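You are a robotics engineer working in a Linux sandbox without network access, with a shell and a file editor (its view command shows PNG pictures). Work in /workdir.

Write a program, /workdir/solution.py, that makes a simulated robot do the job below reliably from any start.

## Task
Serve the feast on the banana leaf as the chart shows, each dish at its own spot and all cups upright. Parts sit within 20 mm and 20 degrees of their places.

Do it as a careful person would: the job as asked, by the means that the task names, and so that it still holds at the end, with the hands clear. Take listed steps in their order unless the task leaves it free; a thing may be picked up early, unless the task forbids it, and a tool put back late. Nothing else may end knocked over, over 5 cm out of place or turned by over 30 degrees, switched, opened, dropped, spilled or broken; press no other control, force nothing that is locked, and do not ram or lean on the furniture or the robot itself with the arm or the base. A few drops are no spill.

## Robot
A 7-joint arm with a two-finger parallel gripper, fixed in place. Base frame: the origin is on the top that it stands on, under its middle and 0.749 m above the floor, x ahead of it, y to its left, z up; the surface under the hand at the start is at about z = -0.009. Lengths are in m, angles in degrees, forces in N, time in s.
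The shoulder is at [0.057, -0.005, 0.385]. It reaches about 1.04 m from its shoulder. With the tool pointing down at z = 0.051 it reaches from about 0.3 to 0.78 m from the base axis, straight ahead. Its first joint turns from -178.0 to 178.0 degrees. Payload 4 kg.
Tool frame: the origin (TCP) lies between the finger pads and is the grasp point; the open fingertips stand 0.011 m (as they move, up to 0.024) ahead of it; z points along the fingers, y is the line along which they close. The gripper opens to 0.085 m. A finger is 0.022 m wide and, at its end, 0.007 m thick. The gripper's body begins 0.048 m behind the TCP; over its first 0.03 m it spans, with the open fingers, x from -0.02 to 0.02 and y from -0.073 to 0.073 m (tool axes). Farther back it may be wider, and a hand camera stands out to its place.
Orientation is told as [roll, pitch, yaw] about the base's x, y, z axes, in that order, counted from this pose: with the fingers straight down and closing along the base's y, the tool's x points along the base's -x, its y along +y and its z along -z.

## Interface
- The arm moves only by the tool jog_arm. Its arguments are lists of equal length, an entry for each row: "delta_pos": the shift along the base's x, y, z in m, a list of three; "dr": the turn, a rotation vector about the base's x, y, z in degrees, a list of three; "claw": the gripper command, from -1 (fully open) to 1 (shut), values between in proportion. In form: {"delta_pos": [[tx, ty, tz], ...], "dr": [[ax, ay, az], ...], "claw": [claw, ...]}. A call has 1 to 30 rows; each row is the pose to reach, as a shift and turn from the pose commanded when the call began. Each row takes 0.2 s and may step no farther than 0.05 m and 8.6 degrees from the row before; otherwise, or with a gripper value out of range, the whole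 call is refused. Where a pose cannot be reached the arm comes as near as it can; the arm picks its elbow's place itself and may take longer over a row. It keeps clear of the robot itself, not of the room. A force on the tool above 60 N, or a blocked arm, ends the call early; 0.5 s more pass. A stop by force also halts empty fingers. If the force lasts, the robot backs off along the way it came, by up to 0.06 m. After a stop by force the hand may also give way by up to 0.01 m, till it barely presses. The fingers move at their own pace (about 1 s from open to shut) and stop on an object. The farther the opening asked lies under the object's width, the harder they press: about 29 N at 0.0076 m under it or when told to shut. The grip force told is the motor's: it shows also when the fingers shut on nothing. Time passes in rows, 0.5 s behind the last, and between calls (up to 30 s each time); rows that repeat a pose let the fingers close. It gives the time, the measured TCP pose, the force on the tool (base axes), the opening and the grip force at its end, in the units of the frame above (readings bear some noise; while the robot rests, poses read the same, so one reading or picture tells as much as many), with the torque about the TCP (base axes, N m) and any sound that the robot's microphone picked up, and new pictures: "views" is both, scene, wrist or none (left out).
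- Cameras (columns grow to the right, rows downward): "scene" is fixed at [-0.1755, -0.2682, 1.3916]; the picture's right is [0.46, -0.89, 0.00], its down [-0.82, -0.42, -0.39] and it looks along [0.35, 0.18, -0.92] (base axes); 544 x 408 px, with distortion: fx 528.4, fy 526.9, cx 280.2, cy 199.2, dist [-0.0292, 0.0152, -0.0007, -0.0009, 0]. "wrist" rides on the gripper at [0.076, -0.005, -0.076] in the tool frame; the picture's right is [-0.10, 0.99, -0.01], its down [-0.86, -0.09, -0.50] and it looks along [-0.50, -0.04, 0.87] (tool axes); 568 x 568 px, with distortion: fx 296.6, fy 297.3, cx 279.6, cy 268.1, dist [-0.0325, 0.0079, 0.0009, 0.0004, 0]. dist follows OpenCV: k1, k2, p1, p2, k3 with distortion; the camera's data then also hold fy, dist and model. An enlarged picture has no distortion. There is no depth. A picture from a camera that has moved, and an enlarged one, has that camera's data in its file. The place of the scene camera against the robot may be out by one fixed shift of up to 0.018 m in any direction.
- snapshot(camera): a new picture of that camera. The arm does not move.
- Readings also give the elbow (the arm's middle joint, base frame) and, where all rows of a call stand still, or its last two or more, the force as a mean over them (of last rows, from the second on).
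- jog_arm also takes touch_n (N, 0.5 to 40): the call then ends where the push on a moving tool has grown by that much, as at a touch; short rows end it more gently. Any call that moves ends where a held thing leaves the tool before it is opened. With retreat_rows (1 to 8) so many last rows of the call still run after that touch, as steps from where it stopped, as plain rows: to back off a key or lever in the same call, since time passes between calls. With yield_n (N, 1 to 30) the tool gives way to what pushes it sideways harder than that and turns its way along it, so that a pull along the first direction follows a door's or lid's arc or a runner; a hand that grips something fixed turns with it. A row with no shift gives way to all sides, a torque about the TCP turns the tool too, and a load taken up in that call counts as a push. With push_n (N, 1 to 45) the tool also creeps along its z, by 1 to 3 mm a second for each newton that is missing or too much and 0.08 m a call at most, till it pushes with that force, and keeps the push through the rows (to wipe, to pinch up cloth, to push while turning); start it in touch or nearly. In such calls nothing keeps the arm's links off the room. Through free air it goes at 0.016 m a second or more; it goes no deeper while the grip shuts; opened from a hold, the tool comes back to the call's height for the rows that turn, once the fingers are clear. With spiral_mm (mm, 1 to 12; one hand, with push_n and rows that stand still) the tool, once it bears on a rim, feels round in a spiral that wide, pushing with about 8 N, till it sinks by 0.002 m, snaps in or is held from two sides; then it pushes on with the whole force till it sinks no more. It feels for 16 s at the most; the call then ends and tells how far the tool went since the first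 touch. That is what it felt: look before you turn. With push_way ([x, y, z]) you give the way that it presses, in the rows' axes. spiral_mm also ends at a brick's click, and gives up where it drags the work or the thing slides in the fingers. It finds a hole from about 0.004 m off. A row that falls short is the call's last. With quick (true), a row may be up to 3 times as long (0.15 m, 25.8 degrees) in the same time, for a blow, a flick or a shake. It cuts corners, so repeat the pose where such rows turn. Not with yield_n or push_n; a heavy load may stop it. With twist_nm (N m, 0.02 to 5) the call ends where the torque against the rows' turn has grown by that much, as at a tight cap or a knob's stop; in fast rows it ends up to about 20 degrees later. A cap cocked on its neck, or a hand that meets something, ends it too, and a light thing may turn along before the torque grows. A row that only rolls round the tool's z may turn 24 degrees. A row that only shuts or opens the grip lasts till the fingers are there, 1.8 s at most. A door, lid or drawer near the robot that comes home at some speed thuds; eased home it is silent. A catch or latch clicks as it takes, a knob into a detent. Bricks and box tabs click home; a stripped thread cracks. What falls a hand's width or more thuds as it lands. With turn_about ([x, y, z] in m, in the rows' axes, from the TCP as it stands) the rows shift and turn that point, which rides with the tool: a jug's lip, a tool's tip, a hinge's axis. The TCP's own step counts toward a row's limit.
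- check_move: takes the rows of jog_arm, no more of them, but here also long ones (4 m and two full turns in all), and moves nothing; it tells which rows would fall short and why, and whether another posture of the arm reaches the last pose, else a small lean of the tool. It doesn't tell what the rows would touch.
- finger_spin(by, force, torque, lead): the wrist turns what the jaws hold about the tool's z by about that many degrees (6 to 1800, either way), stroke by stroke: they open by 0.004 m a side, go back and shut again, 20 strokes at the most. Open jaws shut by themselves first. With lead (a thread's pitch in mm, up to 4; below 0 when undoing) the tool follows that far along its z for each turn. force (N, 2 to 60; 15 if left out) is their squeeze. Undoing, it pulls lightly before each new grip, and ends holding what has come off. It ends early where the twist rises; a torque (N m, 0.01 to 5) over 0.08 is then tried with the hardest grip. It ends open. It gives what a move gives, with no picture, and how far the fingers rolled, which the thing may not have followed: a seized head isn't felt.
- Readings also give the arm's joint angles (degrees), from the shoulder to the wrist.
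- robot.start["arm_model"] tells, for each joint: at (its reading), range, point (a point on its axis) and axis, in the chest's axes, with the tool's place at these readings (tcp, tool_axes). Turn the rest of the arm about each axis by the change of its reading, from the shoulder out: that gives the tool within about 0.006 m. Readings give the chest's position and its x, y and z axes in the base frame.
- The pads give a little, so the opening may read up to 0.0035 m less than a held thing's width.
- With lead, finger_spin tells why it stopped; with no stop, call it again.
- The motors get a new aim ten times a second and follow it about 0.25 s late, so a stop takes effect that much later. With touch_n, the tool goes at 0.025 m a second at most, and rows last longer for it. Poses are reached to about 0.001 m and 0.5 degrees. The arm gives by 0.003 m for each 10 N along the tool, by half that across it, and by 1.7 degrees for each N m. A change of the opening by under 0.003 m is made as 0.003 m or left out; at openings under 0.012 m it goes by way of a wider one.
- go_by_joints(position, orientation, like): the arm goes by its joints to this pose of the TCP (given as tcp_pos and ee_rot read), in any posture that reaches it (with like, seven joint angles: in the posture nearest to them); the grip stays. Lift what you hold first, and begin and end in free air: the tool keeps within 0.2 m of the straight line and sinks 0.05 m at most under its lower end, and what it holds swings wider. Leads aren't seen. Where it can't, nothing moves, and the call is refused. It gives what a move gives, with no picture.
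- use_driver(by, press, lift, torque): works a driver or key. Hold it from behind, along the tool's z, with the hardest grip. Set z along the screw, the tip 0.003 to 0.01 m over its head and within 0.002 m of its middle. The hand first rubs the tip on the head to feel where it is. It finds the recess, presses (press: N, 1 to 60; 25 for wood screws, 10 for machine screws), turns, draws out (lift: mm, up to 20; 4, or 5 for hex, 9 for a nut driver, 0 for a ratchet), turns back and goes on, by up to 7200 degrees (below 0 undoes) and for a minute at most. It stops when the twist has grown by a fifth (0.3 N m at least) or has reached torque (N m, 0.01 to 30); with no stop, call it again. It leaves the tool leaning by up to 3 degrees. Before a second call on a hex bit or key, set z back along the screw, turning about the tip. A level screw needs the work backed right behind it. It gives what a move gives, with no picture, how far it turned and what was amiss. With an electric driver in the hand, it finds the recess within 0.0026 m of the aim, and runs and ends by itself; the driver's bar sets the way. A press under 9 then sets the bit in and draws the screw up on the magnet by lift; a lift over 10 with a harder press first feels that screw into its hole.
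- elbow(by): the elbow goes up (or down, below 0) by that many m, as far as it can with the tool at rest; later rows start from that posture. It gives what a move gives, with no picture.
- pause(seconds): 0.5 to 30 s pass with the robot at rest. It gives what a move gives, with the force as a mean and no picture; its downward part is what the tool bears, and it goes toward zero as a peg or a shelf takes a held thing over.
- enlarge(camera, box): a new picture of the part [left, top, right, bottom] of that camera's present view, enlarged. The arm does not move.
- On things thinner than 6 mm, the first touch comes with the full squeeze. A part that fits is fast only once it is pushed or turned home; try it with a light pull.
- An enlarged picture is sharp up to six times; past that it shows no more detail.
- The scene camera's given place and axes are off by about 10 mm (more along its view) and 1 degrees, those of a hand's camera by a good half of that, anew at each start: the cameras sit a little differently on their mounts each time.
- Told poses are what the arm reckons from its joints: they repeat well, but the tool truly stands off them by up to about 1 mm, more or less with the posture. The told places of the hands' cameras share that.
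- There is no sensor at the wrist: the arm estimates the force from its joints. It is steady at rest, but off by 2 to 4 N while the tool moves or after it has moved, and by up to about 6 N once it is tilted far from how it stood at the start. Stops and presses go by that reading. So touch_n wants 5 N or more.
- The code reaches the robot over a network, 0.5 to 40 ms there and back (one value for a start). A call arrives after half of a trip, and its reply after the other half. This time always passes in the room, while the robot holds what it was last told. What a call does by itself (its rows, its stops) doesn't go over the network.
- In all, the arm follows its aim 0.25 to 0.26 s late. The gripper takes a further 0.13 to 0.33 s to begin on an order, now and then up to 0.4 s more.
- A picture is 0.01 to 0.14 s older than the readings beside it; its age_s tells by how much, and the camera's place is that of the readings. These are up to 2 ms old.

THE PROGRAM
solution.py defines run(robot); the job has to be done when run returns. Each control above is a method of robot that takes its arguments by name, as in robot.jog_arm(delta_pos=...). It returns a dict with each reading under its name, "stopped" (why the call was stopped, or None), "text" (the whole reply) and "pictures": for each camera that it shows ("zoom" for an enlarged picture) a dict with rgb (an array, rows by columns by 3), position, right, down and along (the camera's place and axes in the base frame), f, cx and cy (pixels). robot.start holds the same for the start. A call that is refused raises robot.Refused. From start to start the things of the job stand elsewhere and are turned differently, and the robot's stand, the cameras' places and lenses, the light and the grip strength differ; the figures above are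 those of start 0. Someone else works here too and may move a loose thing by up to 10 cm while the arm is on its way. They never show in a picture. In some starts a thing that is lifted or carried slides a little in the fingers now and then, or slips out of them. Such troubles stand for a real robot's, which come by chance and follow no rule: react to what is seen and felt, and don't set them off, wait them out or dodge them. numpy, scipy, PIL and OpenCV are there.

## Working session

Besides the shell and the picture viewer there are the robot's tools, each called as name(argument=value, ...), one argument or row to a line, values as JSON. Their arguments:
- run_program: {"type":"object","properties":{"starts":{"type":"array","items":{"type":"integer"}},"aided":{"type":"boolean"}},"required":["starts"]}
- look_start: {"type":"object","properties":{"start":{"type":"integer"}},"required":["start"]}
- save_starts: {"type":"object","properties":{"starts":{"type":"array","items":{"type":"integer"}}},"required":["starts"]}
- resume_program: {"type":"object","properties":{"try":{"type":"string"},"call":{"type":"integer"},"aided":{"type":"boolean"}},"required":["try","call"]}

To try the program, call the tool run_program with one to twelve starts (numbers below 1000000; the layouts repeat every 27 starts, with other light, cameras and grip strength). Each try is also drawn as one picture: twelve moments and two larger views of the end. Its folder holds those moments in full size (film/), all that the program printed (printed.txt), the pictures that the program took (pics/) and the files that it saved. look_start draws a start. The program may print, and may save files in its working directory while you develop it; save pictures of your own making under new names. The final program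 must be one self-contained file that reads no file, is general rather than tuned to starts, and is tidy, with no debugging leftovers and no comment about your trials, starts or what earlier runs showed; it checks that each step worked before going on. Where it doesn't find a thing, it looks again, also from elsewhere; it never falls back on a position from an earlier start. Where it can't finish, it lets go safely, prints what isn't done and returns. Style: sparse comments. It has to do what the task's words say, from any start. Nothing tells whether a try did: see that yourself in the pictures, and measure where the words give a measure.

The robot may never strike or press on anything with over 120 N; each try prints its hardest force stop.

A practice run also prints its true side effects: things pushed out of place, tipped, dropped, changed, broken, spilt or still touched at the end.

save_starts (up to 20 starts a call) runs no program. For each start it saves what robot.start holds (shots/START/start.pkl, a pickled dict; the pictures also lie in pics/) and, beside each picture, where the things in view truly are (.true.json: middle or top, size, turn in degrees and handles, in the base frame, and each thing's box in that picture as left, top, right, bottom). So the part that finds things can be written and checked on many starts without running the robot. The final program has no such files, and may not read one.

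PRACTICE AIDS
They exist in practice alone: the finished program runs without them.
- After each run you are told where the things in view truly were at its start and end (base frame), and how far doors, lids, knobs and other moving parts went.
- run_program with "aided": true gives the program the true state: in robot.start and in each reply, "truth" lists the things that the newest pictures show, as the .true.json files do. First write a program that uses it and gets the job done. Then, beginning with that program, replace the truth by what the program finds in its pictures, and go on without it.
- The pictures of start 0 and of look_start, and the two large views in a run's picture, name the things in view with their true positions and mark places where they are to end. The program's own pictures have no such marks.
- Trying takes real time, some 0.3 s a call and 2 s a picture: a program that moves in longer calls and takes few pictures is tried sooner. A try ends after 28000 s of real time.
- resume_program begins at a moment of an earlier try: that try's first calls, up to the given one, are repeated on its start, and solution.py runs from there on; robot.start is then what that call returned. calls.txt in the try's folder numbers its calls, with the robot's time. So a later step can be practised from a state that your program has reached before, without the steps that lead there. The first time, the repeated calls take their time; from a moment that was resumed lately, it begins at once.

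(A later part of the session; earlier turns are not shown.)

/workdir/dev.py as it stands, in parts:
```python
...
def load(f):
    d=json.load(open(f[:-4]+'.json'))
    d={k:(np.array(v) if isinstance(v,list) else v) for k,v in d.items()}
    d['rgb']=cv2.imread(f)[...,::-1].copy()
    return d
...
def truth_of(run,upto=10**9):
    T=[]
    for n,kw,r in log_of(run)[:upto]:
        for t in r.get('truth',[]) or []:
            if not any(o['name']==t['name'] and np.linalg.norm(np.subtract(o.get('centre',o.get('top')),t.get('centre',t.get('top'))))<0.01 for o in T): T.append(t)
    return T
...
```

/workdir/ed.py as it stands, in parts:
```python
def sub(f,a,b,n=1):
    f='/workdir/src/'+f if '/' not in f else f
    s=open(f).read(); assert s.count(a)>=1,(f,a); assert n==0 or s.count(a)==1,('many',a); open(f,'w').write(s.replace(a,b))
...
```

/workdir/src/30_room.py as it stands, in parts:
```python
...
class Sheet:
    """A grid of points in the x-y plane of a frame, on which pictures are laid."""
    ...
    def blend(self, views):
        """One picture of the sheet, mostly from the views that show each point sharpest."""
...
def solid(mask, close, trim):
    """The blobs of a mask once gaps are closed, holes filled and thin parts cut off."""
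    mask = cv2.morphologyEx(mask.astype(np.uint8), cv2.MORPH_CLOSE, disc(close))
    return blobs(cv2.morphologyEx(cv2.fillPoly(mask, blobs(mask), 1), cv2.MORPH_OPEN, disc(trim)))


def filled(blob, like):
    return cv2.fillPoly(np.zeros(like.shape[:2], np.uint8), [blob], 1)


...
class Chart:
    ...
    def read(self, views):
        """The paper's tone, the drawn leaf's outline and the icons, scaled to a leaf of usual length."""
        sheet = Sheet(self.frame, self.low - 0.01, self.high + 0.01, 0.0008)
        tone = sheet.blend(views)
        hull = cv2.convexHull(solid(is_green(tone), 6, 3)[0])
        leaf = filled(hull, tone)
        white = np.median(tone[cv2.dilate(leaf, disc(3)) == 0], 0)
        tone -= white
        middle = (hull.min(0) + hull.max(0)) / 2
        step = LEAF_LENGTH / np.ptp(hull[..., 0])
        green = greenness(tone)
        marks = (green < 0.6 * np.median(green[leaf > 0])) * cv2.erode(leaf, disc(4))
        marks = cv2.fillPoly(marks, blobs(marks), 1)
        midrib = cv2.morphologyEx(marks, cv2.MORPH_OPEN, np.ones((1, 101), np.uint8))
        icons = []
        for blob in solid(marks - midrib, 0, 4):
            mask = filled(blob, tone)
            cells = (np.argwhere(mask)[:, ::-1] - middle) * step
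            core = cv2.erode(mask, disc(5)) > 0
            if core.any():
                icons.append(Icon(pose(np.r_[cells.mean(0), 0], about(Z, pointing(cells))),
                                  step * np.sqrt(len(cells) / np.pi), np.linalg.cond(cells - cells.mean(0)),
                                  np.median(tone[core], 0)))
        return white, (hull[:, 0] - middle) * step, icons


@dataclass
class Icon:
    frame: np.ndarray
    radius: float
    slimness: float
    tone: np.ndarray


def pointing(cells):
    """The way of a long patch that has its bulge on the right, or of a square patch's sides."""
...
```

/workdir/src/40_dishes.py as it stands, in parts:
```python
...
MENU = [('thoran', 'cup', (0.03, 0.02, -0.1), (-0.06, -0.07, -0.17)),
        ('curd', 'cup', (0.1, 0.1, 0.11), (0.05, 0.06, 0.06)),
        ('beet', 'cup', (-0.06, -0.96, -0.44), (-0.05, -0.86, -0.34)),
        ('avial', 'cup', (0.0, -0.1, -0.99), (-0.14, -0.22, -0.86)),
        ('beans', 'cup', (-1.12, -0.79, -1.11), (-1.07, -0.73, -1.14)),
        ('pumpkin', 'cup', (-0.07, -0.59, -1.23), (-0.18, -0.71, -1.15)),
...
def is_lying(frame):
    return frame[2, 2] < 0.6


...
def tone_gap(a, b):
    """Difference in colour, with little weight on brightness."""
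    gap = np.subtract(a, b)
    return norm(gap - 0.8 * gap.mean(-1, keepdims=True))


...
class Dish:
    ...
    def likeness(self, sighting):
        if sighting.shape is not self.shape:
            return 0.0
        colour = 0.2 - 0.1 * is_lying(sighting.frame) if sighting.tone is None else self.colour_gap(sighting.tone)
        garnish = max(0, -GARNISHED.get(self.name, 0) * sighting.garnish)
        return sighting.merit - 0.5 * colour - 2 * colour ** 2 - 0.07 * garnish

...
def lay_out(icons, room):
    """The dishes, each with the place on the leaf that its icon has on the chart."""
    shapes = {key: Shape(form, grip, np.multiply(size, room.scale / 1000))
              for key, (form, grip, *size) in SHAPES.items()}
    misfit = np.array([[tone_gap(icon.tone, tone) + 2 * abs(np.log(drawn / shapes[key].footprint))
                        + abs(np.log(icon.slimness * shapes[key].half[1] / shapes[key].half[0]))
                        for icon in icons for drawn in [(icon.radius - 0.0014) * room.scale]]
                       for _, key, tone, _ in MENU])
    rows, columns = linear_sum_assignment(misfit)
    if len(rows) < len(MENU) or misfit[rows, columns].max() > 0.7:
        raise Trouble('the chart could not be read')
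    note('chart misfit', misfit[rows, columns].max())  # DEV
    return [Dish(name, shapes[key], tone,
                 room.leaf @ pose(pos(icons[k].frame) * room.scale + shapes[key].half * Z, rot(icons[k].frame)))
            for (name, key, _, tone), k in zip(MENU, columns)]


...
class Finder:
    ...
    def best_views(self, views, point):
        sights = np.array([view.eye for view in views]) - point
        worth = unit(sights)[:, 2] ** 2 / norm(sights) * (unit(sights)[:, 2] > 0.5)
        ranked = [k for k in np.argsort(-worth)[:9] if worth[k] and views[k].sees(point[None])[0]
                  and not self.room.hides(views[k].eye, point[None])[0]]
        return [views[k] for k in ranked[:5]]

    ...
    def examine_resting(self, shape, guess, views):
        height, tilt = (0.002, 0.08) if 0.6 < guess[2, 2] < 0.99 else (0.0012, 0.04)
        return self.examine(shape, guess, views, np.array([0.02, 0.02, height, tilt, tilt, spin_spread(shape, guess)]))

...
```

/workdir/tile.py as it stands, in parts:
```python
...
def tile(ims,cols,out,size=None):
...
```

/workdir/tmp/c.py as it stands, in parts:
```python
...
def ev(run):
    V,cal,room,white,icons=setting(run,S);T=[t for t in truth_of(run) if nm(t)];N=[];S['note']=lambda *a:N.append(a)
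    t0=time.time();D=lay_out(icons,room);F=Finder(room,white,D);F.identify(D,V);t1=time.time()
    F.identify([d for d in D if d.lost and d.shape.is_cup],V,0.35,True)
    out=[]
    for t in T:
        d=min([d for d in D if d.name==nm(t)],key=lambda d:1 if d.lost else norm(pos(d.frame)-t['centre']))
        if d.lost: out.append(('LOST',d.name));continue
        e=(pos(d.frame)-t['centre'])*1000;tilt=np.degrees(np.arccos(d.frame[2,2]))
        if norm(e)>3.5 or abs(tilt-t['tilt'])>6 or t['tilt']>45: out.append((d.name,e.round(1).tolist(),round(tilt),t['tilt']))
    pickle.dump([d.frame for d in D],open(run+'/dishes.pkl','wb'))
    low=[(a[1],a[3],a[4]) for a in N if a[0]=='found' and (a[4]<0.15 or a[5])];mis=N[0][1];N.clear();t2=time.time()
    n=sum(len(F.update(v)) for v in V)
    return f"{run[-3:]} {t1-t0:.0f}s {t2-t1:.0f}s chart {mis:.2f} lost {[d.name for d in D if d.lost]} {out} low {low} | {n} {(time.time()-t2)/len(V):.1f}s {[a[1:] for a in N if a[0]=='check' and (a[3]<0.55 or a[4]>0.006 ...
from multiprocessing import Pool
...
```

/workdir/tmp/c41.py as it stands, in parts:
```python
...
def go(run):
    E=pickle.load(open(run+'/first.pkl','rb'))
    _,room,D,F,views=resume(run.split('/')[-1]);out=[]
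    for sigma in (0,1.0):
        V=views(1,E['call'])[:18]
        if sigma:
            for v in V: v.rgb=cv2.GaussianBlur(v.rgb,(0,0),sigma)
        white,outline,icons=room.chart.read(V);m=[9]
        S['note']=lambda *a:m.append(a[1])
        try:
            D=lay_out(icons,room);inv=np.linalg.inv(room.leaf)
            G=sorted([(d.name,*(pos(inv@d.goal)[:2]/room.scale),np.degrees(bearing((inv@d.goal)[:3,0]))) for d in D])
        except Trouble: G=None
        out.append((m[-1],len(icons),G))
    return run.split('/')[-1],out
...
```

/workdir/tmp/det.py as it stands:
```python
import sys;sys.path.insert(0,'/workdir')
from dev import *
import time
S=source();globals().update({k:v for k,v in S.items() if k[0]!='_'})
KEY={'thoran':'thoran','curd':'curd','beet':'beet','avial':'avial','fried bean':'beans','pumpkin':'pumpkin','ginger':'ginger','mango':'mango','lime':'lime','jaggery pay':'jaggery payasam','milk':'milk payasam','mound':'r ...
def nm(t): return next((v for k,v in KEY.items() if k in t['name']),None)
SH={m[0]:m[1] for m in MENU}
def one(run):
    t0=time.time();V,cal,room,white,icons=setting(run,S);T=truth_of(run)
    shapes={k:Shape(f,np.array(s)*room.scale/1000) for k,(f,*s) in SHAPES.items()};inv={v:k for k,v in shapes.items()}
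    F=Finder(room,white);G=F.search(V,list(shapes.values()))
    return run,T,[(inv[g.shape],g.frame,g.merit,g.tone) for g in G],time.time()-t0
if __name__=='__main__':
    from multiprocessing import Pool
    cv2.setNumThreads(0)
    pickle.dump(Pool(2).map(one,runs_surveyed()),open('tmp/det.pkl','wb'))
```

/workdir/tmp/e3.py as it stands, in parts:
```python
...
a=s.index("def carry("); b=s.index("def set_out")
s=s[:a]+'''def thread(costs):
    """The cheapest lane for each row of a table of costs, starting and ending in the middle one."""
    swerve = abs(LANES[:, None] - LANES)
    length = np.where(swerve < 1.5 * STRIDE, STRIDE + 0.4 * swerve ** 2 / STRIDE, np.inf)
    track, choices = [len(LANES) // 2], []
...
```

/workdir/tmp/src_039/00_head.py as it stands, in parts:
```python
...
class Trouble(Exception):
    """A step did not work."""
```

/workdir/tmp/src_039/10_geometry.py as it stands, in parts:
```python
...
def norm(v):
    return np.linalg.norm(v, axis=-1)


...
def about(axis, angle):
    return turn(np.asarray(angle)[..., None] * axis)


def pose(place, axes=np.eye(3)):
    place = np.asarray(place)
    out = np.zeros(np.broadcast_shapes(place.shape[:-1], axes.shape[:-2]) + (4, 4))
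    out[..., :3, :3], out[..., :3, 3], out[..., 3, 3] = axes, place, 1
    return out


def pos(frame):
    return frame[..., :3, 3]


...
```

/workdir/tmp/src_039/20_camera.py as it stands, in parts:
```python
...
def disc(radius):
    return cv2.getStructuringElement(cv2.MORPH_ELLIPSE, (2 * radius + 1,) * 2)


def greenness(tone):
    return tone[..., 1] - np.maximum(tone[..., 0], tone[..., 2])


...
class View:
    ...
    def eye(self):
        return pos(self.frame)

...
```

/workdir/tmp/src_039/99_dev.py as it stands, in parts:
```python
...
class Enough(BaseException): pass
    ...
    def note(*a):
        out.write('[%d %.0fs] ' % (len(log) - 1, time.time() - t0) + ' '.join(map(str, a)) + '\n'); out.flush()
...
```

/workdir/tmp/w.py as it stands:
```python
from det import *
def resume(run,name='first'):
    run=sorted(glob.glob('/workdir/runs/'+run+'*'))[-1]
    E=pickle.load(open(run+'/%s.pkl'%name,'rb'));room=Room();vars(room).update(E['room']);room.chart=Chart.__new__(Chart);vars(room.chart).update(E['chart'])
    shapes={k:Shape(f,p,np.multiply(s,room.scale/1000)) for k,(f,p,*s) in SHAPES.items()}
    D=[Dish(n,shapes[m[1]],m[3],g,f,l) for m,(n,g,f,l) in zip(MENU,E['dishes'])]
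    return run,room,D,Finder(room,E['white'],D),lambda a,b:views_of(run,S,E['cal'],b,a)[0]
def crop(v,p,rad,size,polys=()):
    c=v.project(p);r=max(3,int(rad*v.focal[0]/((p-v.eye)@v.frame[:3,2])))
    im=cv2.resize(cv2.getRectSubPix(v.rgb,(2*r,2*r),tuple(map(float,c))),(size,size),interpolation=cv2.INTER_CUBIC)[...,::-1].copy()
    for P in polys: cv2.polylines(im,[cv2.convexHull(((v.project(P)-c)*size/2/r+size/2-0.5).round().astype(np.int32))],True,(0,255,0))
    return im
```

```bash
cd /workdir; python3 - <<'E'
from ed import sub
sub('src/30_room.py','''            if core.any():
                icons.append(Icon(pose(np.r_[cells.mean(0), 0], about(Z, pointing(cells))),
''','''            if core.any():
                heart = green[mask > 0] <= np.percentile(green[mask > 0], 70)
                icons.append(Icon(pose(np.r_[cells.mean(0), 0], about(Z, pointing(cells[heart]))),
''')
E
cd tmp; OMP_NUM_THREADS=1 python3 c41.py | sed 's/np.float64//g'; grep -n "footprint" ../src/*.py; sed -n 14,20p ../src/20_camera.py; grep -n "def tone_gap" -A5 ../src/40_dishes.py
```

```text
misfit 0.49 0.22 0.40 0.32 0.32 0.28 0.31 0.16 0.25 0.25 0.25 0.25 0.21 0.21 0.23 0.33 0.25 0.24 0.41 0.28 0.27 0.30 0.27 0.29 0.21 0.23 0.23 0.26 0.28 0.38 0.39 0.17 0.50 0.19 0.25 0.25 0.32 0.31 0.53 0.39 0.33 0.46 0.29 0.30 0.42 0.37 0.49 0.51
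count []
worst mm {'avial': (1.3), 'banana': (1.6), 'beans': (1.1), 'beet': (0.8), 'chunk': (2.1), 'curd': (0.9), 'fritter': (0.7), 'ginger': (1.3), 'jaggery payasam': (1.5), 'lime': (1.1), 'mango': (1.3), 'milk payasam': (1.3), 'pappadam': (1.9), 'pumpkin': (1.3), 'rice': (0.9), 'thoran': (1.1)}
banana 119.5 120.8
chunk -1.6 2.0
chunk -1.5 1.3
misfit 0.54 0.25 0.45 0.37 0.35 0.32 0.35 0.19 0.27 0.30 0.22 0.30 0.25 0.19 0.27 0.36 0.29 0.31 0.44 0.33 0.35 0.32 0.32 0.34 0.25 0.19 0.27 0.30 0.34 0.40 0.44 0.20 0.57 0.23 0.28 0.25 0.35 0.35 0.58 0.42 0.35 0.61 0.36 0.32 0.45 0.47 9.00 0.59
count []
worst mm {'avial': (1.4), 'banana': (2.3), 'beans': (1.1), 'beet': (1.0), 'chunk': (2.4), 'curd': (1.2), 'fritter': (1.2), 'ginger': (1.6), 'jaggery payasam': (1.6), 'lime': (1.4), 'mango': (1.5), 'milk payasam': (1.3), 'pappadam': (1.7), 'pumpkin': (1.2), 'rice': (0.9), 'thoran': (1.0)}
banana 119.6 120.7
chunk -1.7 1.4
chunk -2.3 1.0
../src/40_dishes.py:62:        self.footprint = np.sqrt(cv2.contourArea(cv2.convexHull(self.points[:, :2].astype(np.float32))) / np.pi)
../src/40_dishes.py:251:    misfit = np.array([[tone_gap(icon.tone, tone) + 2 * abs(np.log(drawn / shapes[key].footprint))
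def greenness(tone):
    return tone[..., 1] - np.maximum(tone[..., 0], tone[..., 2])


def is_green(tone):
    return greenness(tone) > 0.2

115:def tone_gap(a, b):
116-    """Difference in colour, with little weight on brightness."""
117-    gap = np.subtract(a, b)
118-    return norm(gap - 0.8 * gap.mean(-1, keepdims=True))
119-
120-
```

```bash
cd /workdir && python3 - <<'E'
from ed import sub
sub('src/40_dishes.py','''    misfit = np.array([[tone_gap(icon.tone, tone) + 2 * abs(np.log(drawn / shapes[key].footprint))
                        + abs(np.log(icon.slimness * shapes[key].half[1] / shapes[key].half[0]))
                        for icon in icons for drawn in [(icon.radius - 0.0014) * room.scale]]
                       for _, key, tone, _ in MENU])
    rows, columns = linear_sum_assignment(misfit)
    if len(rows) < len(MENU) or misfit[rows, columns].max() > 0.7:
        raise Trouble('the chart could not be read')
    note('chart misfit', misfit[rows, columns].max())  # DEV
''','''    if len(icons) < len(MENU):
        raise Trouble('the chart shows too few dishes')
    radii = room.scale * np.array([icon.radius for icon in icons])
    blur = np.median(radii[:len(MENU)]) - np.median([shapes[key].footprint for _, key, *_ in MENU])
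    misfit = np.array([[tone_gap(icon.tone, tone) + 2 * abs(np.log(radius / (shapes[key].footprint + max(blur, 0))))
                        + abs(np.log(icon.slimness * shapes[key].half[1] / shapes[key].half[0]))
                        for icon, radius in zip(icons, radii)] for _, key, tone, _ in MENU])
    rows, columns = linear_sum_assignment(misfit)
    note('chart misfit', misfit[rows, columns].max(), MENU[misfit[rows, columns].argmax()][0], min((misfit[a, columns[b]] + misfit[b, columns[a]] - misfit[a, columns[a]] - misfit[b, columns[b]], MENU[a][0], MENU[b][0]) for a, b in combinations(rows, 2) if MENU[a][0] != MENU[b][0]), blur)  # DEV
    if misfit[rows, columns].max() > 0.7:
        raise Trouble('the chart could not be read')
''')
E
cd tmp; python3 - <<'E'
s=open('c41.py').read()
s=s.replace("m=[9]","m=[(0,9,'',(0,'',''),0)]").replace("m.append(a[1])","m.append(a)").replace("out.append((m[-1],len(icons),G))","out.append((m[-1][1],len(icons),G,m[-1]))")
s+='''        print('swap',sorted((round(o[k][3][3][0],2),*o[k][3][3][1:],n[-3:]) for n,o in R)[:5]);print('worst',sorted((round(o[k][0],2),o[k][3][2],n[-3:],round(1000*o[k][3][4],1)) for n,o in R)[-5:])
'''
open('c41.py','w').write(s)
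E
OMP_NUM_THREADS=1 python3 c41.py | sed 's/np.float64//g' | grep -v "worst mm"
```

```text
misfit 0.44 0.19 0.37 0.28 0.29 0.26 0.27 0.16 0.26 0.25 0.22 0.25 0.21 0.21 0.21 0.28 0.24 0.21 0.39 0.25 0.23 0.25 0.26 0.28 0.21 0.23 0.21 0.25 0.22 0.37 0.37 0.16 0.45 0.22 0.24 0.23 0.29 0.29 0.40 0.32 0.27 0.38 0.25 0.29 0.41 0.36 0.35 0.35
count []
banana 119.5 120.8
chunk -1.6 2.0
chunk -1.5 1.3
swap [((0.05), 'thoran', 'curd', '304'), ((0.07), 'thoran', 'curd', '277'), ((0.12), 'thoran', 'curd', '322'), ((0.12), 'thoran', 'curd', '364'), ((0.13), 'thoran', 'curd', '231')]
worst [((0.39), 'banana', '281', (1.6)), ((0.4), 'chunk', '354', (2.1)), ((0.41), 'banana', '370', (1.4)), ((0.44), 'chunk', '220', (1.4)), ((0.45), 'banana', '310', (1.9))]
misfit 0.44 0.21 0.41 0.31 0.31 0.28 0.28 0.17 0.24 0.27 0.24 0.28 0.23 0.21 0.24 0.30 0.26 0.21 0.39 0.26 0.26 0.26 0.29 0.31 0.24 0.20 0.23 0.26 0.27 0.37 0.39 0.18 0.51 0.23 0.26 0.26 0.30 0.31 0.42 0.33 0.27 0.40 0.30 0.30 0.43 0.42 0.59 0.40
count []
banana 119.6 120.7
chunk -1.7 1.4
chunk -2.3 1.0
swap [((0.05), 'thoran', 'curd', '304'), ((0.06), 'thoran', 'curd', '277'), ((0.11), 'thoran', 'curd', '322'), ((0.12), 'thoran', 'curd', '364'), ((0.13), 'thoran', 'curd', '231')]
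worst [((0.42), 'chunk', '354', (2.3)), ((0.43), 'banana', '370', (1.6)), ((0.44), 'chunk', '220', (1.7)), ((0.51), 'banana', '310', (2.0)), ((0.59), 'chunk', '372', (2.1))]
```

```bash
cd /workdir/tmp && cat > c42.py <<'E'
from w import *
from tile import tile
ims=[]
for name in sys.argv[1:]:
    run,room,D,F,views=resume(name);E=pickle.load(open(run+'/first.pkl','rb'));V=views(1,E['call'])[:18];chart=room.chart
    white,outline,icons=chart.read(V)
    sheet=Sheet(chart.frame,chart.low-0.01,chart.high+0.01,0.0008);tone=sheet.blend(V)
    print(name,np.exp(white).round(),[(np.exp(i.tone+white).round(),i.tone.round(3)) for i in icons if pos(i.frame)[1]>0.08 and i.tone.min()>-0.3])
    ims.append(np.clip(np.exp(tone)-20,0,255).astype(np.uint8)[::-1,:,::-1])
tile(ims,2,'/workdir/tmp/t.png')
E
OMP_NUM_THREADS=1 python3 c42.py 038_start304 034_start277 038_start322 040_start372; sed -n 38,60p ../src/20_camera.py
```

```text
038_start304 [219. 224. 248.] [(array([235., 240., 252.], dtype=float32), array([0.072, 0.07 , 0.013], dtype=float32)), (array([215., 215., 223.], dtype=float32), array([-0.019, -0.039, -0.107], dtype=float32))]
034_start277 [238. 256. 263.] [(array([250., 265., 250.], dtype=float32), array([ 0.052,  0.034, -0.05 ], dtype=float32)), (array([260., 266., 267.], dtype=float32), array([0.088, 0.038, 0.014], dtype=float32))]
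038_start322 [234. 250. 246.] [(array([208., 232., 213.], dtype=float32), array([-0.115, -0.075, -0.145], dtype=float32)), (array([233., 258., 262.], dtype=float32), array([-0.002,  0.031,  0.063], dtype=float32))]
040_start372 [197. 219. 237.] [(array([214., 238., 255.], dtype=float32), array([0.081, 0.083, 0.075], dtype=float32)), (array([214., 233., 229.], dtype=float32), array([ 0.081,  0.063, -0.034], dtype=float32))]
    def __init__(self, reading, calibration):
        picture = reading['pictures']['wrist']
        self.rgb = picture['rgb']
        self.focal = np.array([picture['f'], picture.get('fy', picture['f'])])
        self.middle = np.array([picture['cx'], picture['cy']]) - 0.5
        self.lens = np.array(picture.get('dist', np.zeros(5)), float)
        axes = np.c_[picture['right'], picture['down'], picture['along']]
        self.told = pose(picture['position'], turn(turn_vector(axes)))
        self.angles = np.radians(reading['joint angles'])
        self.frame = calibration.cameras([self])[0]
        self.tool = calibration.error(self.angles) @ told_tool(reading)
        self.clear = np.pad(np.ones(np.subtract(self.rgb.shape[:2], 6), np.float32), 3)
        for corners in hand_parts(reading['gripper_width']):
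            if corners[0, 2] > -0.065:
                self.cover(apply(self.tool, corners), 6 if calibration.values.any() else 18)

    @cached_property
    def tone(self):
        """Logarithm of the colours, so that differences do not depend on the light."""
        return np.log(cv2.GaussianBlur(self.rgb.astype(np.float32), (0, 0), 0.6) + 12)

    @cached_property
    def edges(self):
```

View /workdir/tmp/t.png

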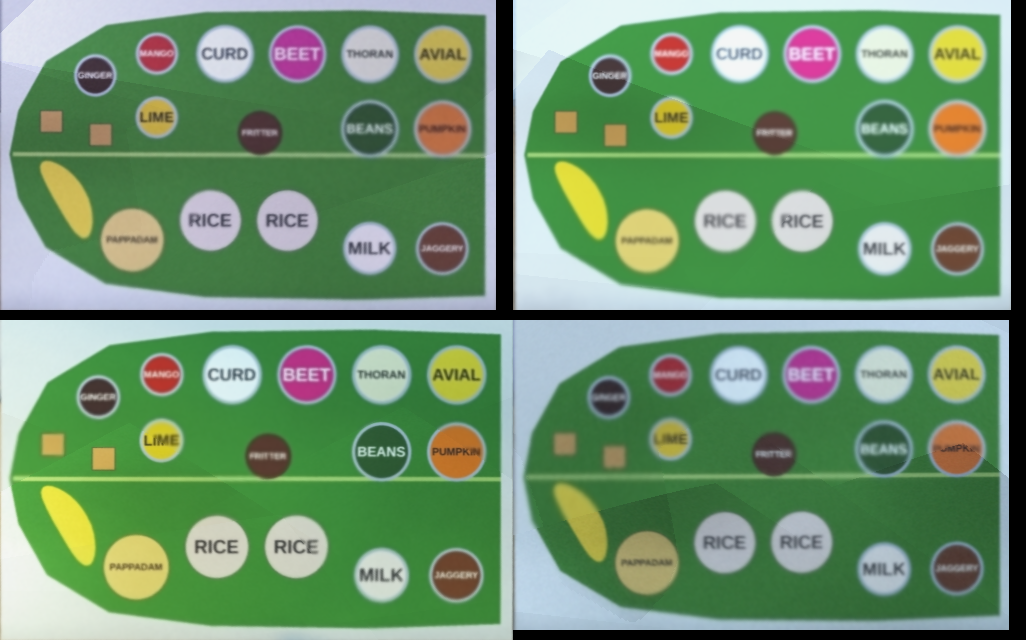

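```bash
cd /workdir && python3 - <<'E'
from ed import sub
sub('src/30_room.py','''        icons = []
        for blob in solid(marks - midrib, 0, 4):
            mask = filled(blob, tone)
            cells = (np.argwhere(mask)[:, ::-1] - middle) * step
            core = cv2.erode(mask, disc(5)) > 0
            if core.any():
                heart = green[mask > 0] <= np.percentile(green[mask > 0], 70)
                icons.append(Icon(pose(np.r_[cells.mean(0), 0], about(Z, pointing(cells[heart]))),
                                  step * np.sqrt(len(cells) / np.pi), np.linalg.cond(cells - cells.mean(0)),
                                  np.median(tone[core], 0)))
        return white, (hull[:, 0] - middle) * step, icons


@dataclass
class Icon:
    frame: np.ndarray
    radius: float
    slimness: float
    tone: np.ndarray
''','''        masks = [filled(blob, tone) for blob in solid(marks - midrib, 0, 4)]
        icons = [Icon(mask, tone, middle, step) for mask in masks if cv2.erode(mask, disc(5)).sum() > 4]
        return white, (hull[:, 0] - middle) * step, icons


class Icon:
    """A dish as the chart draws it: its place, size and colour, and how long its label is."""

    def __init__(self, mask, tone, origin, step):
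        cells, tones = (np.argwhere(mask)[:, ::-1] - origin) * step, tone[mask > 0]
        core = cv2.erode(mask, disc(5))[mask > 0] > 0
        crisp = greenness(tones) <= np.percentile(greenness(tones), 70)
        self.frame = pose(np.r_[cells.mean(0), 0], about(Z, pointing(cells[crisp])))
        self.radius, self.slimness = step * np.sqrt(len(cells) / np.pi), slimness(cells)
        self.tone = np.median(tones[core], 0)
        ink = abs((tones - self.tone).mean(1)) * (norm(cells - cells.mean(0)) < 0.75 * self.radius)
        self.letters = slimness(cells[ink >= 0.5 * np.percentile(ink, 98)])


def slimness(cells):
    return np.sqrt(np.linalg.cond(np.cov(cells.T) + 1e-8 * np.eye(2)))
''')
E
cd tmp; cat > c43.py <<'E'
from w import *
import os
def go(run):
    E=pickle.load(open(run+'/first.pkl','rb'))
    _,room,D,F,views=resume(run.split('/')[-1]);out=[]
    for sigma in (0,1.0):
        V=views(1,E['call'])[:18]
        if sigma:
            for v in V: v.rgb=cv2.GaussianBlur(v.rgb,(0,0),sigma)
        white,outline,icons=room.chart.read(V);inv=np.linalg.inv(room.leaf)
        out.append([min(icons,key=lambda i:norm(pos(i.frame)[:2]*room.scale-pos(inv@d.goal)[:2])).letters for d in D])
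    return out
if __name__=='__main__':
    from multiprocessing import Pool
    cv2.setNumThreads(0)
    runs=[os.path.dirname(f) for p in ('027','034','038','040') for f in sorted(glob.glob('/workdir/runs/%s*/first.pkl'%p))]
    R=np.array(Pool(2).map(go,runs))
    for j,m in enumerate(MENU): print(m[0],len(m[0].split()[0]),np.percentile(R[:,0,j],(0,50,100)).round(2),np.percentile(R[:,1,j],(0,50,100)).round(2))
    print(np.sort(R[:,:,0]/R[:,:,1],0)[:4].round(2))
E
OMP_NUM_THREADS=1 python3 c43.py
```

```text
thoran 6 [6.12 6.49 6.76] [5.78 6.29 6.53]
curd 4 [3.7  3.83 3.97] [3.75 3.95 4.27]
beet 4 [3.08 3.22 3.32] [1.02 3.26 3.37]
avial 5 [1.41 4.29 4.48] [1.45 4.35 4.5 ]
beans 5 [4.33 4.63 4.88] [1.08 4.64 5.  ]
pumpkin 7 [1.46 6.79 7.41] [1.12 4.75 6.94]
ginger 6 [1.41 4.92 5.32] [1.06 4.84 5.41]
mango 5 [1.4  5.33 5.75] [1.07 5.25 5.77]
lime 4 [1.1  3.02 3.43] [1.01 1.3  3.14]
jaggery payasam 7 [5.49 5.83 6.13] [5.39 5.7  6.04]
milk payasam 4 [3.67 3.87 4.05] [3.71 3.97 4.15]
rice 4 [3.17 3.27 3.44] [3.07 3.29 3.47]
rice 4 [3.13 3.26 3.44] [3.19 3.29 3.52]
pappadam 8 [7.85 8.71 9.14] [6.69 8.08 9.17]
fritter 7 [4.24 5.04 5.56] [4.13 4.54 4.92]
chunk 5 [1.   1.18 5.63] [1.01 1.12 1.65]
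chunk 5 [1.   1.18 1.73] [1.01 1.15 1.84]
banana 6 [1.2  1.93 2.04] [1.2  1.89 1.99]
[[1.61 1.4 ]
 [1.62 1.4 ]
 [1.62 1.41]
 [1.63 1.43]]
```

```bash
cd /workdir && python3 - <<'E'
from ed import sub
sub('src/40_dishes.py','''    radii = room.scale * np.array([icon.radius for icon in icons])
    blur = np.median(radii[:len(MENU)]) - np.median([shapes[key].footprint for _, key, *_ in MENU])
    misfit = np.array([[tone_gap(icon.tone, tone) + 2 * abs(np.log(radius / (shapes[key].footprint + max(blur, 0))))
                        + abs(np.log(icon.slimness * shapes[key].half[1] / shapes[key].half[0]))
                        for icon, radius in zip(icons, radii)] for _, key, tone, _ in MENU])
''','''    blur = max(0, np.median([icon.radius * room.scale for icon in icons[:len(MENU)]])
               - np.median([shapes[key].footprint for _, key, *_ in MENU]))
    misfit = np.array([[unlike(icon, name, shapes[key], tone) for icon in icons] for name, key, tone, _ in MENU])
''')
sub('src/40_dishes.py','''that its icon has on the chart."""
''','''that its icon has on the chart."""
    def unlike(icon, name, shape, tone):
        ratios = (icon.radius * room.scale / (shape.footprint + blur), icon.slimness * shape.half[1] / shape.half[0],
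                  icon.letters / len(name.split()[0]))
        is_pale = min(tone) > -0.3
        return tone_gap(icon.tone, tone) + abs(np.log(ratios)) @ (2, 1, 0.4 * is_pale)

''')
E
cd tmp; OMP_NUM_THREADS=1 python3 c41.py | sed 's/np.float64//g'; cd ..; sed -n '/^class Finder/,$p' src/40_dishes.py
```

```text
misfit 0.44 0.19 0.37 0.28 0.29 0.26 0.27 0.16 0.26 0.25 0.22 0.25 0.21 0.21 0.21 0.28 0.24 0.21 0.39 0.25 0.23 0.25 0.26 0.28 0.21 0.23 0.21 0.25 0.22 0.37 0.37 0.16 0.45 0.22 0.24 0.23 0.29 0.29 0.40 0.32 0.27 0.38 0.25 0.29 0.41 0.36 0.35 0.35
count []
worst mm {'avial': (1.3), 'banana': (1.6), 'beans': (1.1), 'beet': (0.8), 'chunk': (2.1), 'curd': (0.9), 'fritter': (0.7), 'ginger': (1.3), 'jaggery payasam': (1.5), 'lime': (1.1), 'mango': (1.3), 'milk payasam': (1.3), 'pappadam': (1.9), 'pumpkin': (1.3), 'rice': (0.9), 'thoran': (1.1)}
banana 119.5 120.8
chunk -1.6 2.0
chunk -1.5 1.3
swap [((0.26), 'curd', 'milk payasam', '277'), ((0.26), 'ginger', 'fritter', '354'), ((0.27), 'ginger', 'fritter', '228'), ((0.29), 'curd', 'milk payasam', '231'), ((0.3), 'ginger', 'fritter', '284')]
worst [((0.39), 'banana', '281', (1.6)), ((0.4), 'chunk', '354', (2.1)), ((0.41), 'banana', '370', (1.4)), ((0.44), 'chunk', '220', (1.4)), ((0.45), 'banana', '310', (1.9))]
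misfit 0.44 0.21 0.41 0.31 0.31 0.28 0.28 0.17 0.24 0.27 0.24 0.28 0.23 0.21 0.24 0.30 0.26 0.21 0.39 0.26 0.26 0.26 0.29 0.31 0.24 0.20 0.23 0.26 0.27 0.37 0.39 0.18 0.51 0.23 0.26 0.26 0.30 0.31 0.42 0.33 0.27 0.40 0.30 0.30 0.43 0.42 0.59 0.40
count []
worst mm {'avial': (1.4), 'banana': (2.3), 'beans': (1.1), 'beet': (1.0), 'chunk': (3.3), 'curd': (1.1), 'fritter': (1.2), 'ginger': (1.6), 'jaggery payasam': (1.6), 'lime': (1.4), 'mango': (1.5), 'milk payasam': (1.3), 'pappadam': (1.7), 'pumpkin': (1.2), 'rice': (0.9), 'thoran': (1.0)}
banana 119.6 120.7
chunk -1.7 1.4
chunk -2.3 1.0
swap [((0.23), 'ginger', 'fritter', '360'), ((0.25), 'ginger', 'fritter', '354'), ((0.26), 'ginger', 'fritter', '228'), ((0.26), 'ginger', 'fritter', '358'), ((0.27), 'curd', 'milk payasam', '231')]
worst [((0.42), 'chunk', '354', (2.3)), ((0.43), 'banana', '370', (1.6)), ((0.44), 'chunk', '220', (1.7)), ((0.51), 'banana', '310', (2.0)), ((0.59), 'chunk', '372', (2.1))]
class Finder:
    """Finds and follows the dishes that rest on the leaf, the board or the table."""

    def __init__(self, room, white, dishes):
        self.room, self.white, self.dishes = room, white, dishes

    @property
    def known(self):
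        return [dish for dish in self.dishes if not dish.lost]

    def blot(self, views, wholly):
        """Take the known dishes, or their edges alone, out of the views."""
        for dish, view in product(self.known, views):
            if (pos(dish.frame) - view.eye) @ view.frame[:3, 2] > 0.05:
                view.cover(apply(dish.frame, dish.shape.points if wholly else dish.shape.plain(dish.frame)), 2, wholly)

    def resting(self, shape, place, axes):
        """The poses in which the body may rest here; at the board's edge it may lean."""
        room = self.room
        beyond = room.off_board(place)
        if not -0.007 < beyond < shape.radius + 0.007:
            return [at_height(pose(place, axes), room.ground(place) + shape.under(axes))]
        outward = unit(room.off_board(place + 0.001 * np.eye(3)) - beyond)
        leans = about(np.cross(Z, outward), np.radians(np.arange(28))) @ axes
        points = shape.points @ leans.swapaxes(1, 2)
        heights = [(-points[..., 2] - BOARD_THICK * (beyond + points @ outward > slack)).max(1)
                   for slack in (0, -0.007, 0.007)]
        return [at_height(pose(place, leans[each.argmin()]), room.level - LEAF_THICK + each.min())
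                for each in heights]

    def best_views(self, views, point):
        sights = np.array([view.eye for view in views]) - point
        worth = unit(sights)[:, 2] ** 2 / norm(sights) * (unit(sights)[:, 2] > 0.5)
        ranked = [k for k in np.argsort(-worth)[:9] if worth[k] and views[k].sees(point[None])[0]
                  and not self.room.hides(views[k].eye, point[None])[0]]
        return [views[k] for k in ranked[:5]]

    def looks(self, shape, frame, views):
        """The food's tone and how much garnish it has; no tone if it lies in shade or is out of sight."""
        tones, mottles = [], []
        for view in views:
            body = shape.rim if shape.is_cup else shape.outline(frame, view)[0]
            inner = body.mean(0) + np.linspace(0.2, 0.75, 5)[:, None, None] * (body - body.mean(0))
            tone, seen = view.sample(apply(frame, inner))
            if seen.mean() > 0.2 and not (shape.is_cup and (is_lying(frame) or facing(frame, view) < 0.45)):
                tones.append(np.median(tone[seen], 0) - self.white)
                mottles.append(np.std(tone[seen] @ (1, -1, 0)))
        return (np.median(tones, 0), min(np.median(mottles) / 0.03 - 1, 1)) if tones else (None, 0.0)

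    def examine(self, shape, guess, views, spread, axes=np.eye(3)):
        frame, merit = fit_body(shape, guess, views, spread, axes)
        return Sighting(shape, frame, merit, *self.looks(shape, frame, views))

    def examine_resting(self, shape, guess, views):
        height, tilt = (0.002, 0.08) if 0.6 < guess[2, 2] < 0.99 else (0.0012, 0.04)
        return self.examine(shape, guess, views, np.array([0.02, 0.02, height, tilt, tilt, spin_spread(shape, guess)]))

    def settled(self, shape, frame):
        """The pose set square on the ground, if it is nearly so; a round body gets a level y axis."""
        if is_lying(frame) and not shape.period:
            return pose(pos(frame), about(Z, bearing(frame[:3, 2])) @ about(Y, np.arccos(max(frame[2, 2], -1))))
        height = self.room.ground(pos(frame)) + shape.half[2]
        flat = at_height(pose(pos(frame), about(Z, bearing(frame[:3, 0]))), height)
        distance, angle = gap_between(frame, flat)
        return flat if distance < 0.003 and angle < 0.1 else frame

    def hints(self, view, shapes, tilts):
        """Places in one view where the edges look like one of the shapes from above."""
        room = self.room
        height = view.eye[2] - room.level - 0.02
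        reach = height + 0.05
        sheet = Sheet(pose(view.eye - height * Z), (-reach,) * 2, (reach,) * 2, max(height / 230, 0.001))
        tone, seen = view.sample(sheet.points)
        edges = cv2.GaussianBlur(edge_field(tone) * seen[..., None], (0, 0), 1.0)
        tone = cv2.blur(tone, (7, 7)) - self.white
        for shape in shapes:
            postures = shape.postures(tilts)[::2 if tilts is ASKEW else 1]
            edge = np.mean([shape.under(axes) + (shape.plain(axes) @ axes[2]).mean() for axes in postures])
            zoom = height / (height + 0.02 - edge)
            size = int(norm(shape.half) * zoom / sheet.step) + 2
            padded, merits = np.pad(edges, ((size, size), (size, size), (0, 0))), []
            for axes in postures:
                flat = (shape.plain(axes) @ axes.T)[:, :2] * zoom / sheet.step
                cells, normals = round_hull(flat, 48, flat)
                kernel = np.zeros((2 * size + 1, 2 * size + 1, 2), np.float32)
                np.add.at(kernel, tuple((cells.T[::-1] + size).round().astype(int)), doubled(normals) / 48)
                merits.append(cv2.matchTemplate(padded, kernel, cv2.TM_CCORR))
            merit = np.max(merits, 0)
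            peaks = (merit == cv2.dilate(merit, disc(8))) & (merit > 0.14) & seen
            places = view.eye + (sheet.points[peaks] - view.eye) / zoom
            frames = pose(places, postures[np.argmax([each[peaks] for each in merits], 0)])
            free = ((room.off_board(places) < 0.25) & (room.clearance(places) > 0.7 * shape.half[1])
                    & ~room.hides(view.eye, places))
            yield from (Sighting(shape, *row) for row in zip(frames[free], merit[peaks][free], tone[peaks][free]))

    def leads(self, wanted, views, tilts):
        self.blot(views, wholly=False)
        return best_first(hint for view in views if wanted for hint in self.hints(view, shapes_of(wanted), tilts))

    def search(self, wanted, views, tilts=UPRIGHT):
        """Bodies that rest on the ground and may be the wanted dishes."""
        taken, sightings, tried = self.known, [], []
        for hint in self.leads(wanted, views, tilts):
            shape, place = hint.shape, pos(hint.frame)
            if tilts is UPRIGHT and min(dish.colour_gap(hint.tone) for dish in wanted if dish.shape is shape) > 0.3:
                continue
            earlier = [norm(pos(other.frame) - place) for other in tried if other.shape is shape]
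            if len(earlier) > 40 or min(earlier, default=1) < 0.005 or any(spacing(t, hint) < -0.008 for t in taken):
                continue
            tried.append(hint)
            if chosen := self.best_views(views, place):
                ways = about(Z, np.array([0, np.pi] if tilts is LYING or shape.form == 'spindle' else [0]))
                best = best_first(self.examine_resting(shape, guess, chosen) for way in ways
                                  for guess in self.resting(shape, place, way @ rot(hint.frame)))[0]
                if min(self.room.clearance(apply(best.frame, shape.points)).min(),
                       *(spacing(dish, best) for dish in self.known), 0) < -0.006:
                    continue
                sightings.append(best)
                if len(chosen) > 2 and max(dish.likeness(best) for dish in wanted) > 0.87:
                    taken.append(best)
        return best_first(sightings)

    def can_rest(self, body):
        """Tell whether the body touches the ground or a dish, and sinks into nothing."""
        points = apply(body.frame, np.vstack([body.shape.points, 0.5 * body.shape.points]))
        gaps = {dish: dish.shape.distance(dish.frame, points).min() for dish in self.dishes if dish.frame is not None}
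        ground = min(self.room.ground_clearance(points).min(), self.room.clearance(points).min())
        return (min(ground, *gaps.values(), 1) < 0.004 and ground > -0.005
                and all(gaps[dish] > -0.7 * dish.shape.half.min() for dish in self.known))

    def scrutinize(self, shape, place, views):
        """Bodies of this shape close to the place, at any tilt and at any height."""
        across = np.linspace(-0.0125, 0.0125, 11)
        shifts = np.array(list(product(across, across, np.arange(0, 0.058, 0.007))))
        fields = [cv2.GaussianBlur(view.edges * view.clear[..., None], (0, 0), 1.5) for view in views]
        guesses = []
        for axes in shape.postures(ASKEW):
            frame = at_height(pose(place, axes), self.room.ground(place) + shape.under(axes))
            merit = -shifts[:, 2]
            for view, edges in zip(views, fields):
                body, normals = shape.outline(frame, view, 20)
                strength = lookup(edges, view.project((apply(frame, body) + shifts[:, None]).astype(np.float32)))
                merit = merit + dot(strength, doubled(normals)).mean(1) / len(views)
            guesses.append(Sighting(shape, shifted(frame, shifts[merit.argmax()]), merit.max()))
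        spread = np.array([0.02, 0.02, 0.02, 0.3, 0.3, 0.3])
        sightings = (self.examine(shape, guess.frame, views, spread) for guess in best_first(guesses)[:16])
        return list(filter(self.can_rest, sightings))

    def strays(self, dish, views):
        """Bodies that may be the dish, if it has tipped over or has come to rest on another."""
        sightings = []
        for lead in apart(self.search([dish], views, LYING), 2) + apart(self.leads([dish], views, ASKEW), 5):
            chosen = self.best_views(views, pos(lead.frame))
            if len(chosen) > 1:
                sightings += self.scrutinize(dish.shape, pos(lead.frame), chosen)
        return apart(sorted(sightings, key=dish.claim, reverse=True), 3)

    def identify(self, wanted, sightings, least=0.6):
        """Give each wanted dish the body that is most like it; return those that got one."""
        groups = []
        for sighting in best_first(sightings):
            group = next((group for group in groups if spacing(group[0], sighting) < -0.005), [])
            groups += [] if group else [group]
            group.append(sighting)
        if not groups:
            return []
        best = [[max(group, key=dish.likeness) for group in groups] for dish in wanted]
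        gain = np.array([[dish.claim(sighting) - least for sighting in row] for dish, row in zip(wanted, best)])
        found = []
        for i, j in zip(*linear_sum_assignment(np.maximum(gain, 0), maximize=True)):
            if gain[i, j] > 0:
                note('found', wanted[i].name, pos(best[i][j].frame), round(best[i][j].merit, 2), round(gain[i, j], 2), best[i][j].frame[:3, 2].round(2))  # DEV
                wanted[i].frame, wanted[i].lost = self.settled(wanted[i].shape, best[i][j].frame), False
                found.append(wanted[i])
        return found

    def tell_face(self, dish, view):
        """A chunk is a little lower than wide: from straight above, one on its side looks oblong."""
        shape, axes = dish.shape, rot(dish.frame)
        offsets = np.linspace(-0.003, 0.003, 61)
        strength, slope = edge_profiles(shape, dish.frame, [view], offsets)
        outward = unit(slope[:, :3] * (1, 1, 0)) @ axes
        length, width = (sum(offsets[strength[outward @ side > 0.95].sum(0).argmax()] for side in (axis, -axis))
                         for axis in (X, Y))
        note('face', round(length, 4), round(width, 4), unit(view.eye - pos(dish.frame)))  # DEV
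        if 0.6 < abs(length - width) / (shape.width - 2 * shape.half[2]) < 1.6:
            sides = axes @ about(Z, (length > width) * np.pi / 2 + np.array([0, np.pi])) @ about(Y, np.pi / 2)
            freer = np.argmin(sides[:, :, 2] @ rot(self.room.leaf) @ (X + Y))
            dish.frame = self.resting(shape, pos(dish.frame), sides[freer])[0]

    def in_sight(self, dish, view, steep):
        sight = unit(view.eye - pos(dish.frame))
        if sight[2] < steep or (sight @ dish.frame[:3, 2] < steep - 0.08 and not is_lying(dish.frame)):
            return False
        points = apply(dish.frame, dish.shape.outline(dish.frame, view, 16)[0])
        free = view.sees(points) & ~self.room.hides(view.eye, points)
        ray = points + np.linspace(0.01, 0.08, 8)[:, None, None] * sight
        for other in self.dishes:
            if other is not dish and not other.lost:
                free &= other.shape.distance(other.frame, ray).min(0) > 0
        return free.mean() > 0.74

    def confirm(self, dish, view):
        """Tell whether the dish still stands where it stood, and mend its place a little."""
        spread = np.array([0.01, 0.01, 1e-6, 1e-6, 1e-6, spin_spread(dish.shape, dish.frame)])
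        sighting = self.examine(dish.shape, dish.frame, [view], spread)
        moved = norm(pos(sighting.frame) - pos(dish.frame))
        if dish.likeness(sighting) < 0.5 or moved > 0.004: note('check', dish.name, round(sighting.merit, 2), round(dish.likeness(sighting), 2), round(moved, 4), (view.eye - pos(dish.frame)).round(2))  # DEV
        if moved > 0.007 or dish.likeness(sighting) < (0.25 if is_lying(dish.frame) else 0.4):
            return False
        sight = view.eye - pos(dish.frame)
        if sighting.merit > 0.7 and unit(sight)[2] > 0.8 and norm(sight) < 0.33:
            dish.frame = sighting.frame
        return True

    def update(self, view, focus=None):
        """Check the dishes against a new view: those that have moved count as lost."""
        shown = [dish for dish in self.dishes
                 if not dish.lost and self.in_sight(dish, view, 0.5 if dish is focus else 0.72)]
        for dish in shown:
            dish.lost = not self.confirm(dish, view)
        near = [dish for dish in self.dishes if (dish.lost or dish not in shown) and dish is not focus
                and dish.frame is not None and norm((pos(dish.frame) - view.eye)[:2]) < view.eye[2] + 0.1]
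        self.blot([view], wholly=True)
        for dish in self.identify(near, self.search(near, [view])):
            dish.lost = True
```

```bash
cd /workdir/tmp; cat > c44.py <<'E'
from w import *
import os
def go(run):
    E=pickle.load(open(run+'/first.pkl','rb'))
    _,room,D,F,views=resume(run.split('/')[-1]);V=views(1,E['call']);T=truth_of(run,E['call']+1)
    err=[];
    for t in T:
        c=[d for d in D if d.name==nm(t) and not d.lost]
        if c: err.append((round(1000*min(norm(pos(d.frame)-t['centre']) for d in c),1),nm(t)))
    K=[d for d in D if not d.lost]
    G=[F.examine_resting(d.shape,d.frame,F.best_views(V,pos(d.frame))) for d in K]
    sw=[(round(a.likeness(ga)+b.likeness(gb)-a.likeness(gb)-b.likeness(ga),2),a.name,b.name) for (a,ga),(b,gb) in combinations(zip(K,G),2) if a.shape is b.shape and a.name!=b.name]
    lo=min((round(d.likeness(g),2),d.name) for d,g in zip(K,G) if not is_lying(d.frame))
    return run[-12:],[d.name for d in D if d.lost],max(err),min(sw),lo
if __name__=='__main__':
    from multiprocessing import Pool
    cv2.setNumThreads(0)
    runs=[os.path.dirname(f) for p in sys.argv[1:] for f in sorted(glob.glob('/workdir/runs/%s*/first.pkl'%p))]
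    R=Pool(2).map(go,runs)
    print('lost',[(r[0],r[1]) for r in R if r[1]])
    print('err',sorted((r[2],r[0]) for r in R)[-5:]);print('swap',sorted((r[3],r[0]) for r in R)[:6]);print('low',sorted((r[4],r[0]) for r in R)[:6])
E
time OMP_NUM_THREADS=1 python3 c44.py 027 034 038 040 | sed 's/np.float64//g'
```

```text
lost [('040_start371', ['rice'])]
err [(((3.8), 'thoran'), '027_start226'), (((4.0), 'ginger'), '040_start353'), (((4.1), 'curd'), '038_start271'), (((129.2), 'milk payasam'), '034_start271'), (((463.2), 'rice'), '040_start371')]
swap [(((0.17), 'jaggery payasam', 'milk payasam'), '040_start360'), (((0.19), 'jaggery payasam', 'milk payasam'), '034_start294'), (((0.19), 'jaggery payasam', 'milk payasam'), '038_start321'), (((0.19), 'thoran', 'curd'), '034_start295'), (((0.2), 'thoran', 'curd'), '027_start235'), (((0.2), 'thoran', 'curd'), '034_start277')]
low [(((-0.12), 'milk payasam'), '034_start271'), (((0.62), 'curd'), '040_start354'), (((0.63), 'curd'), '040_start359'), (((0.64), 'lime'), '040_start372'), (((0.66), 'rice'), '034_start281'), (((0.67), 'rice'), '034_start290')]
real	0m33.447s
user	0m59.909s
sys	0m5.863s
```

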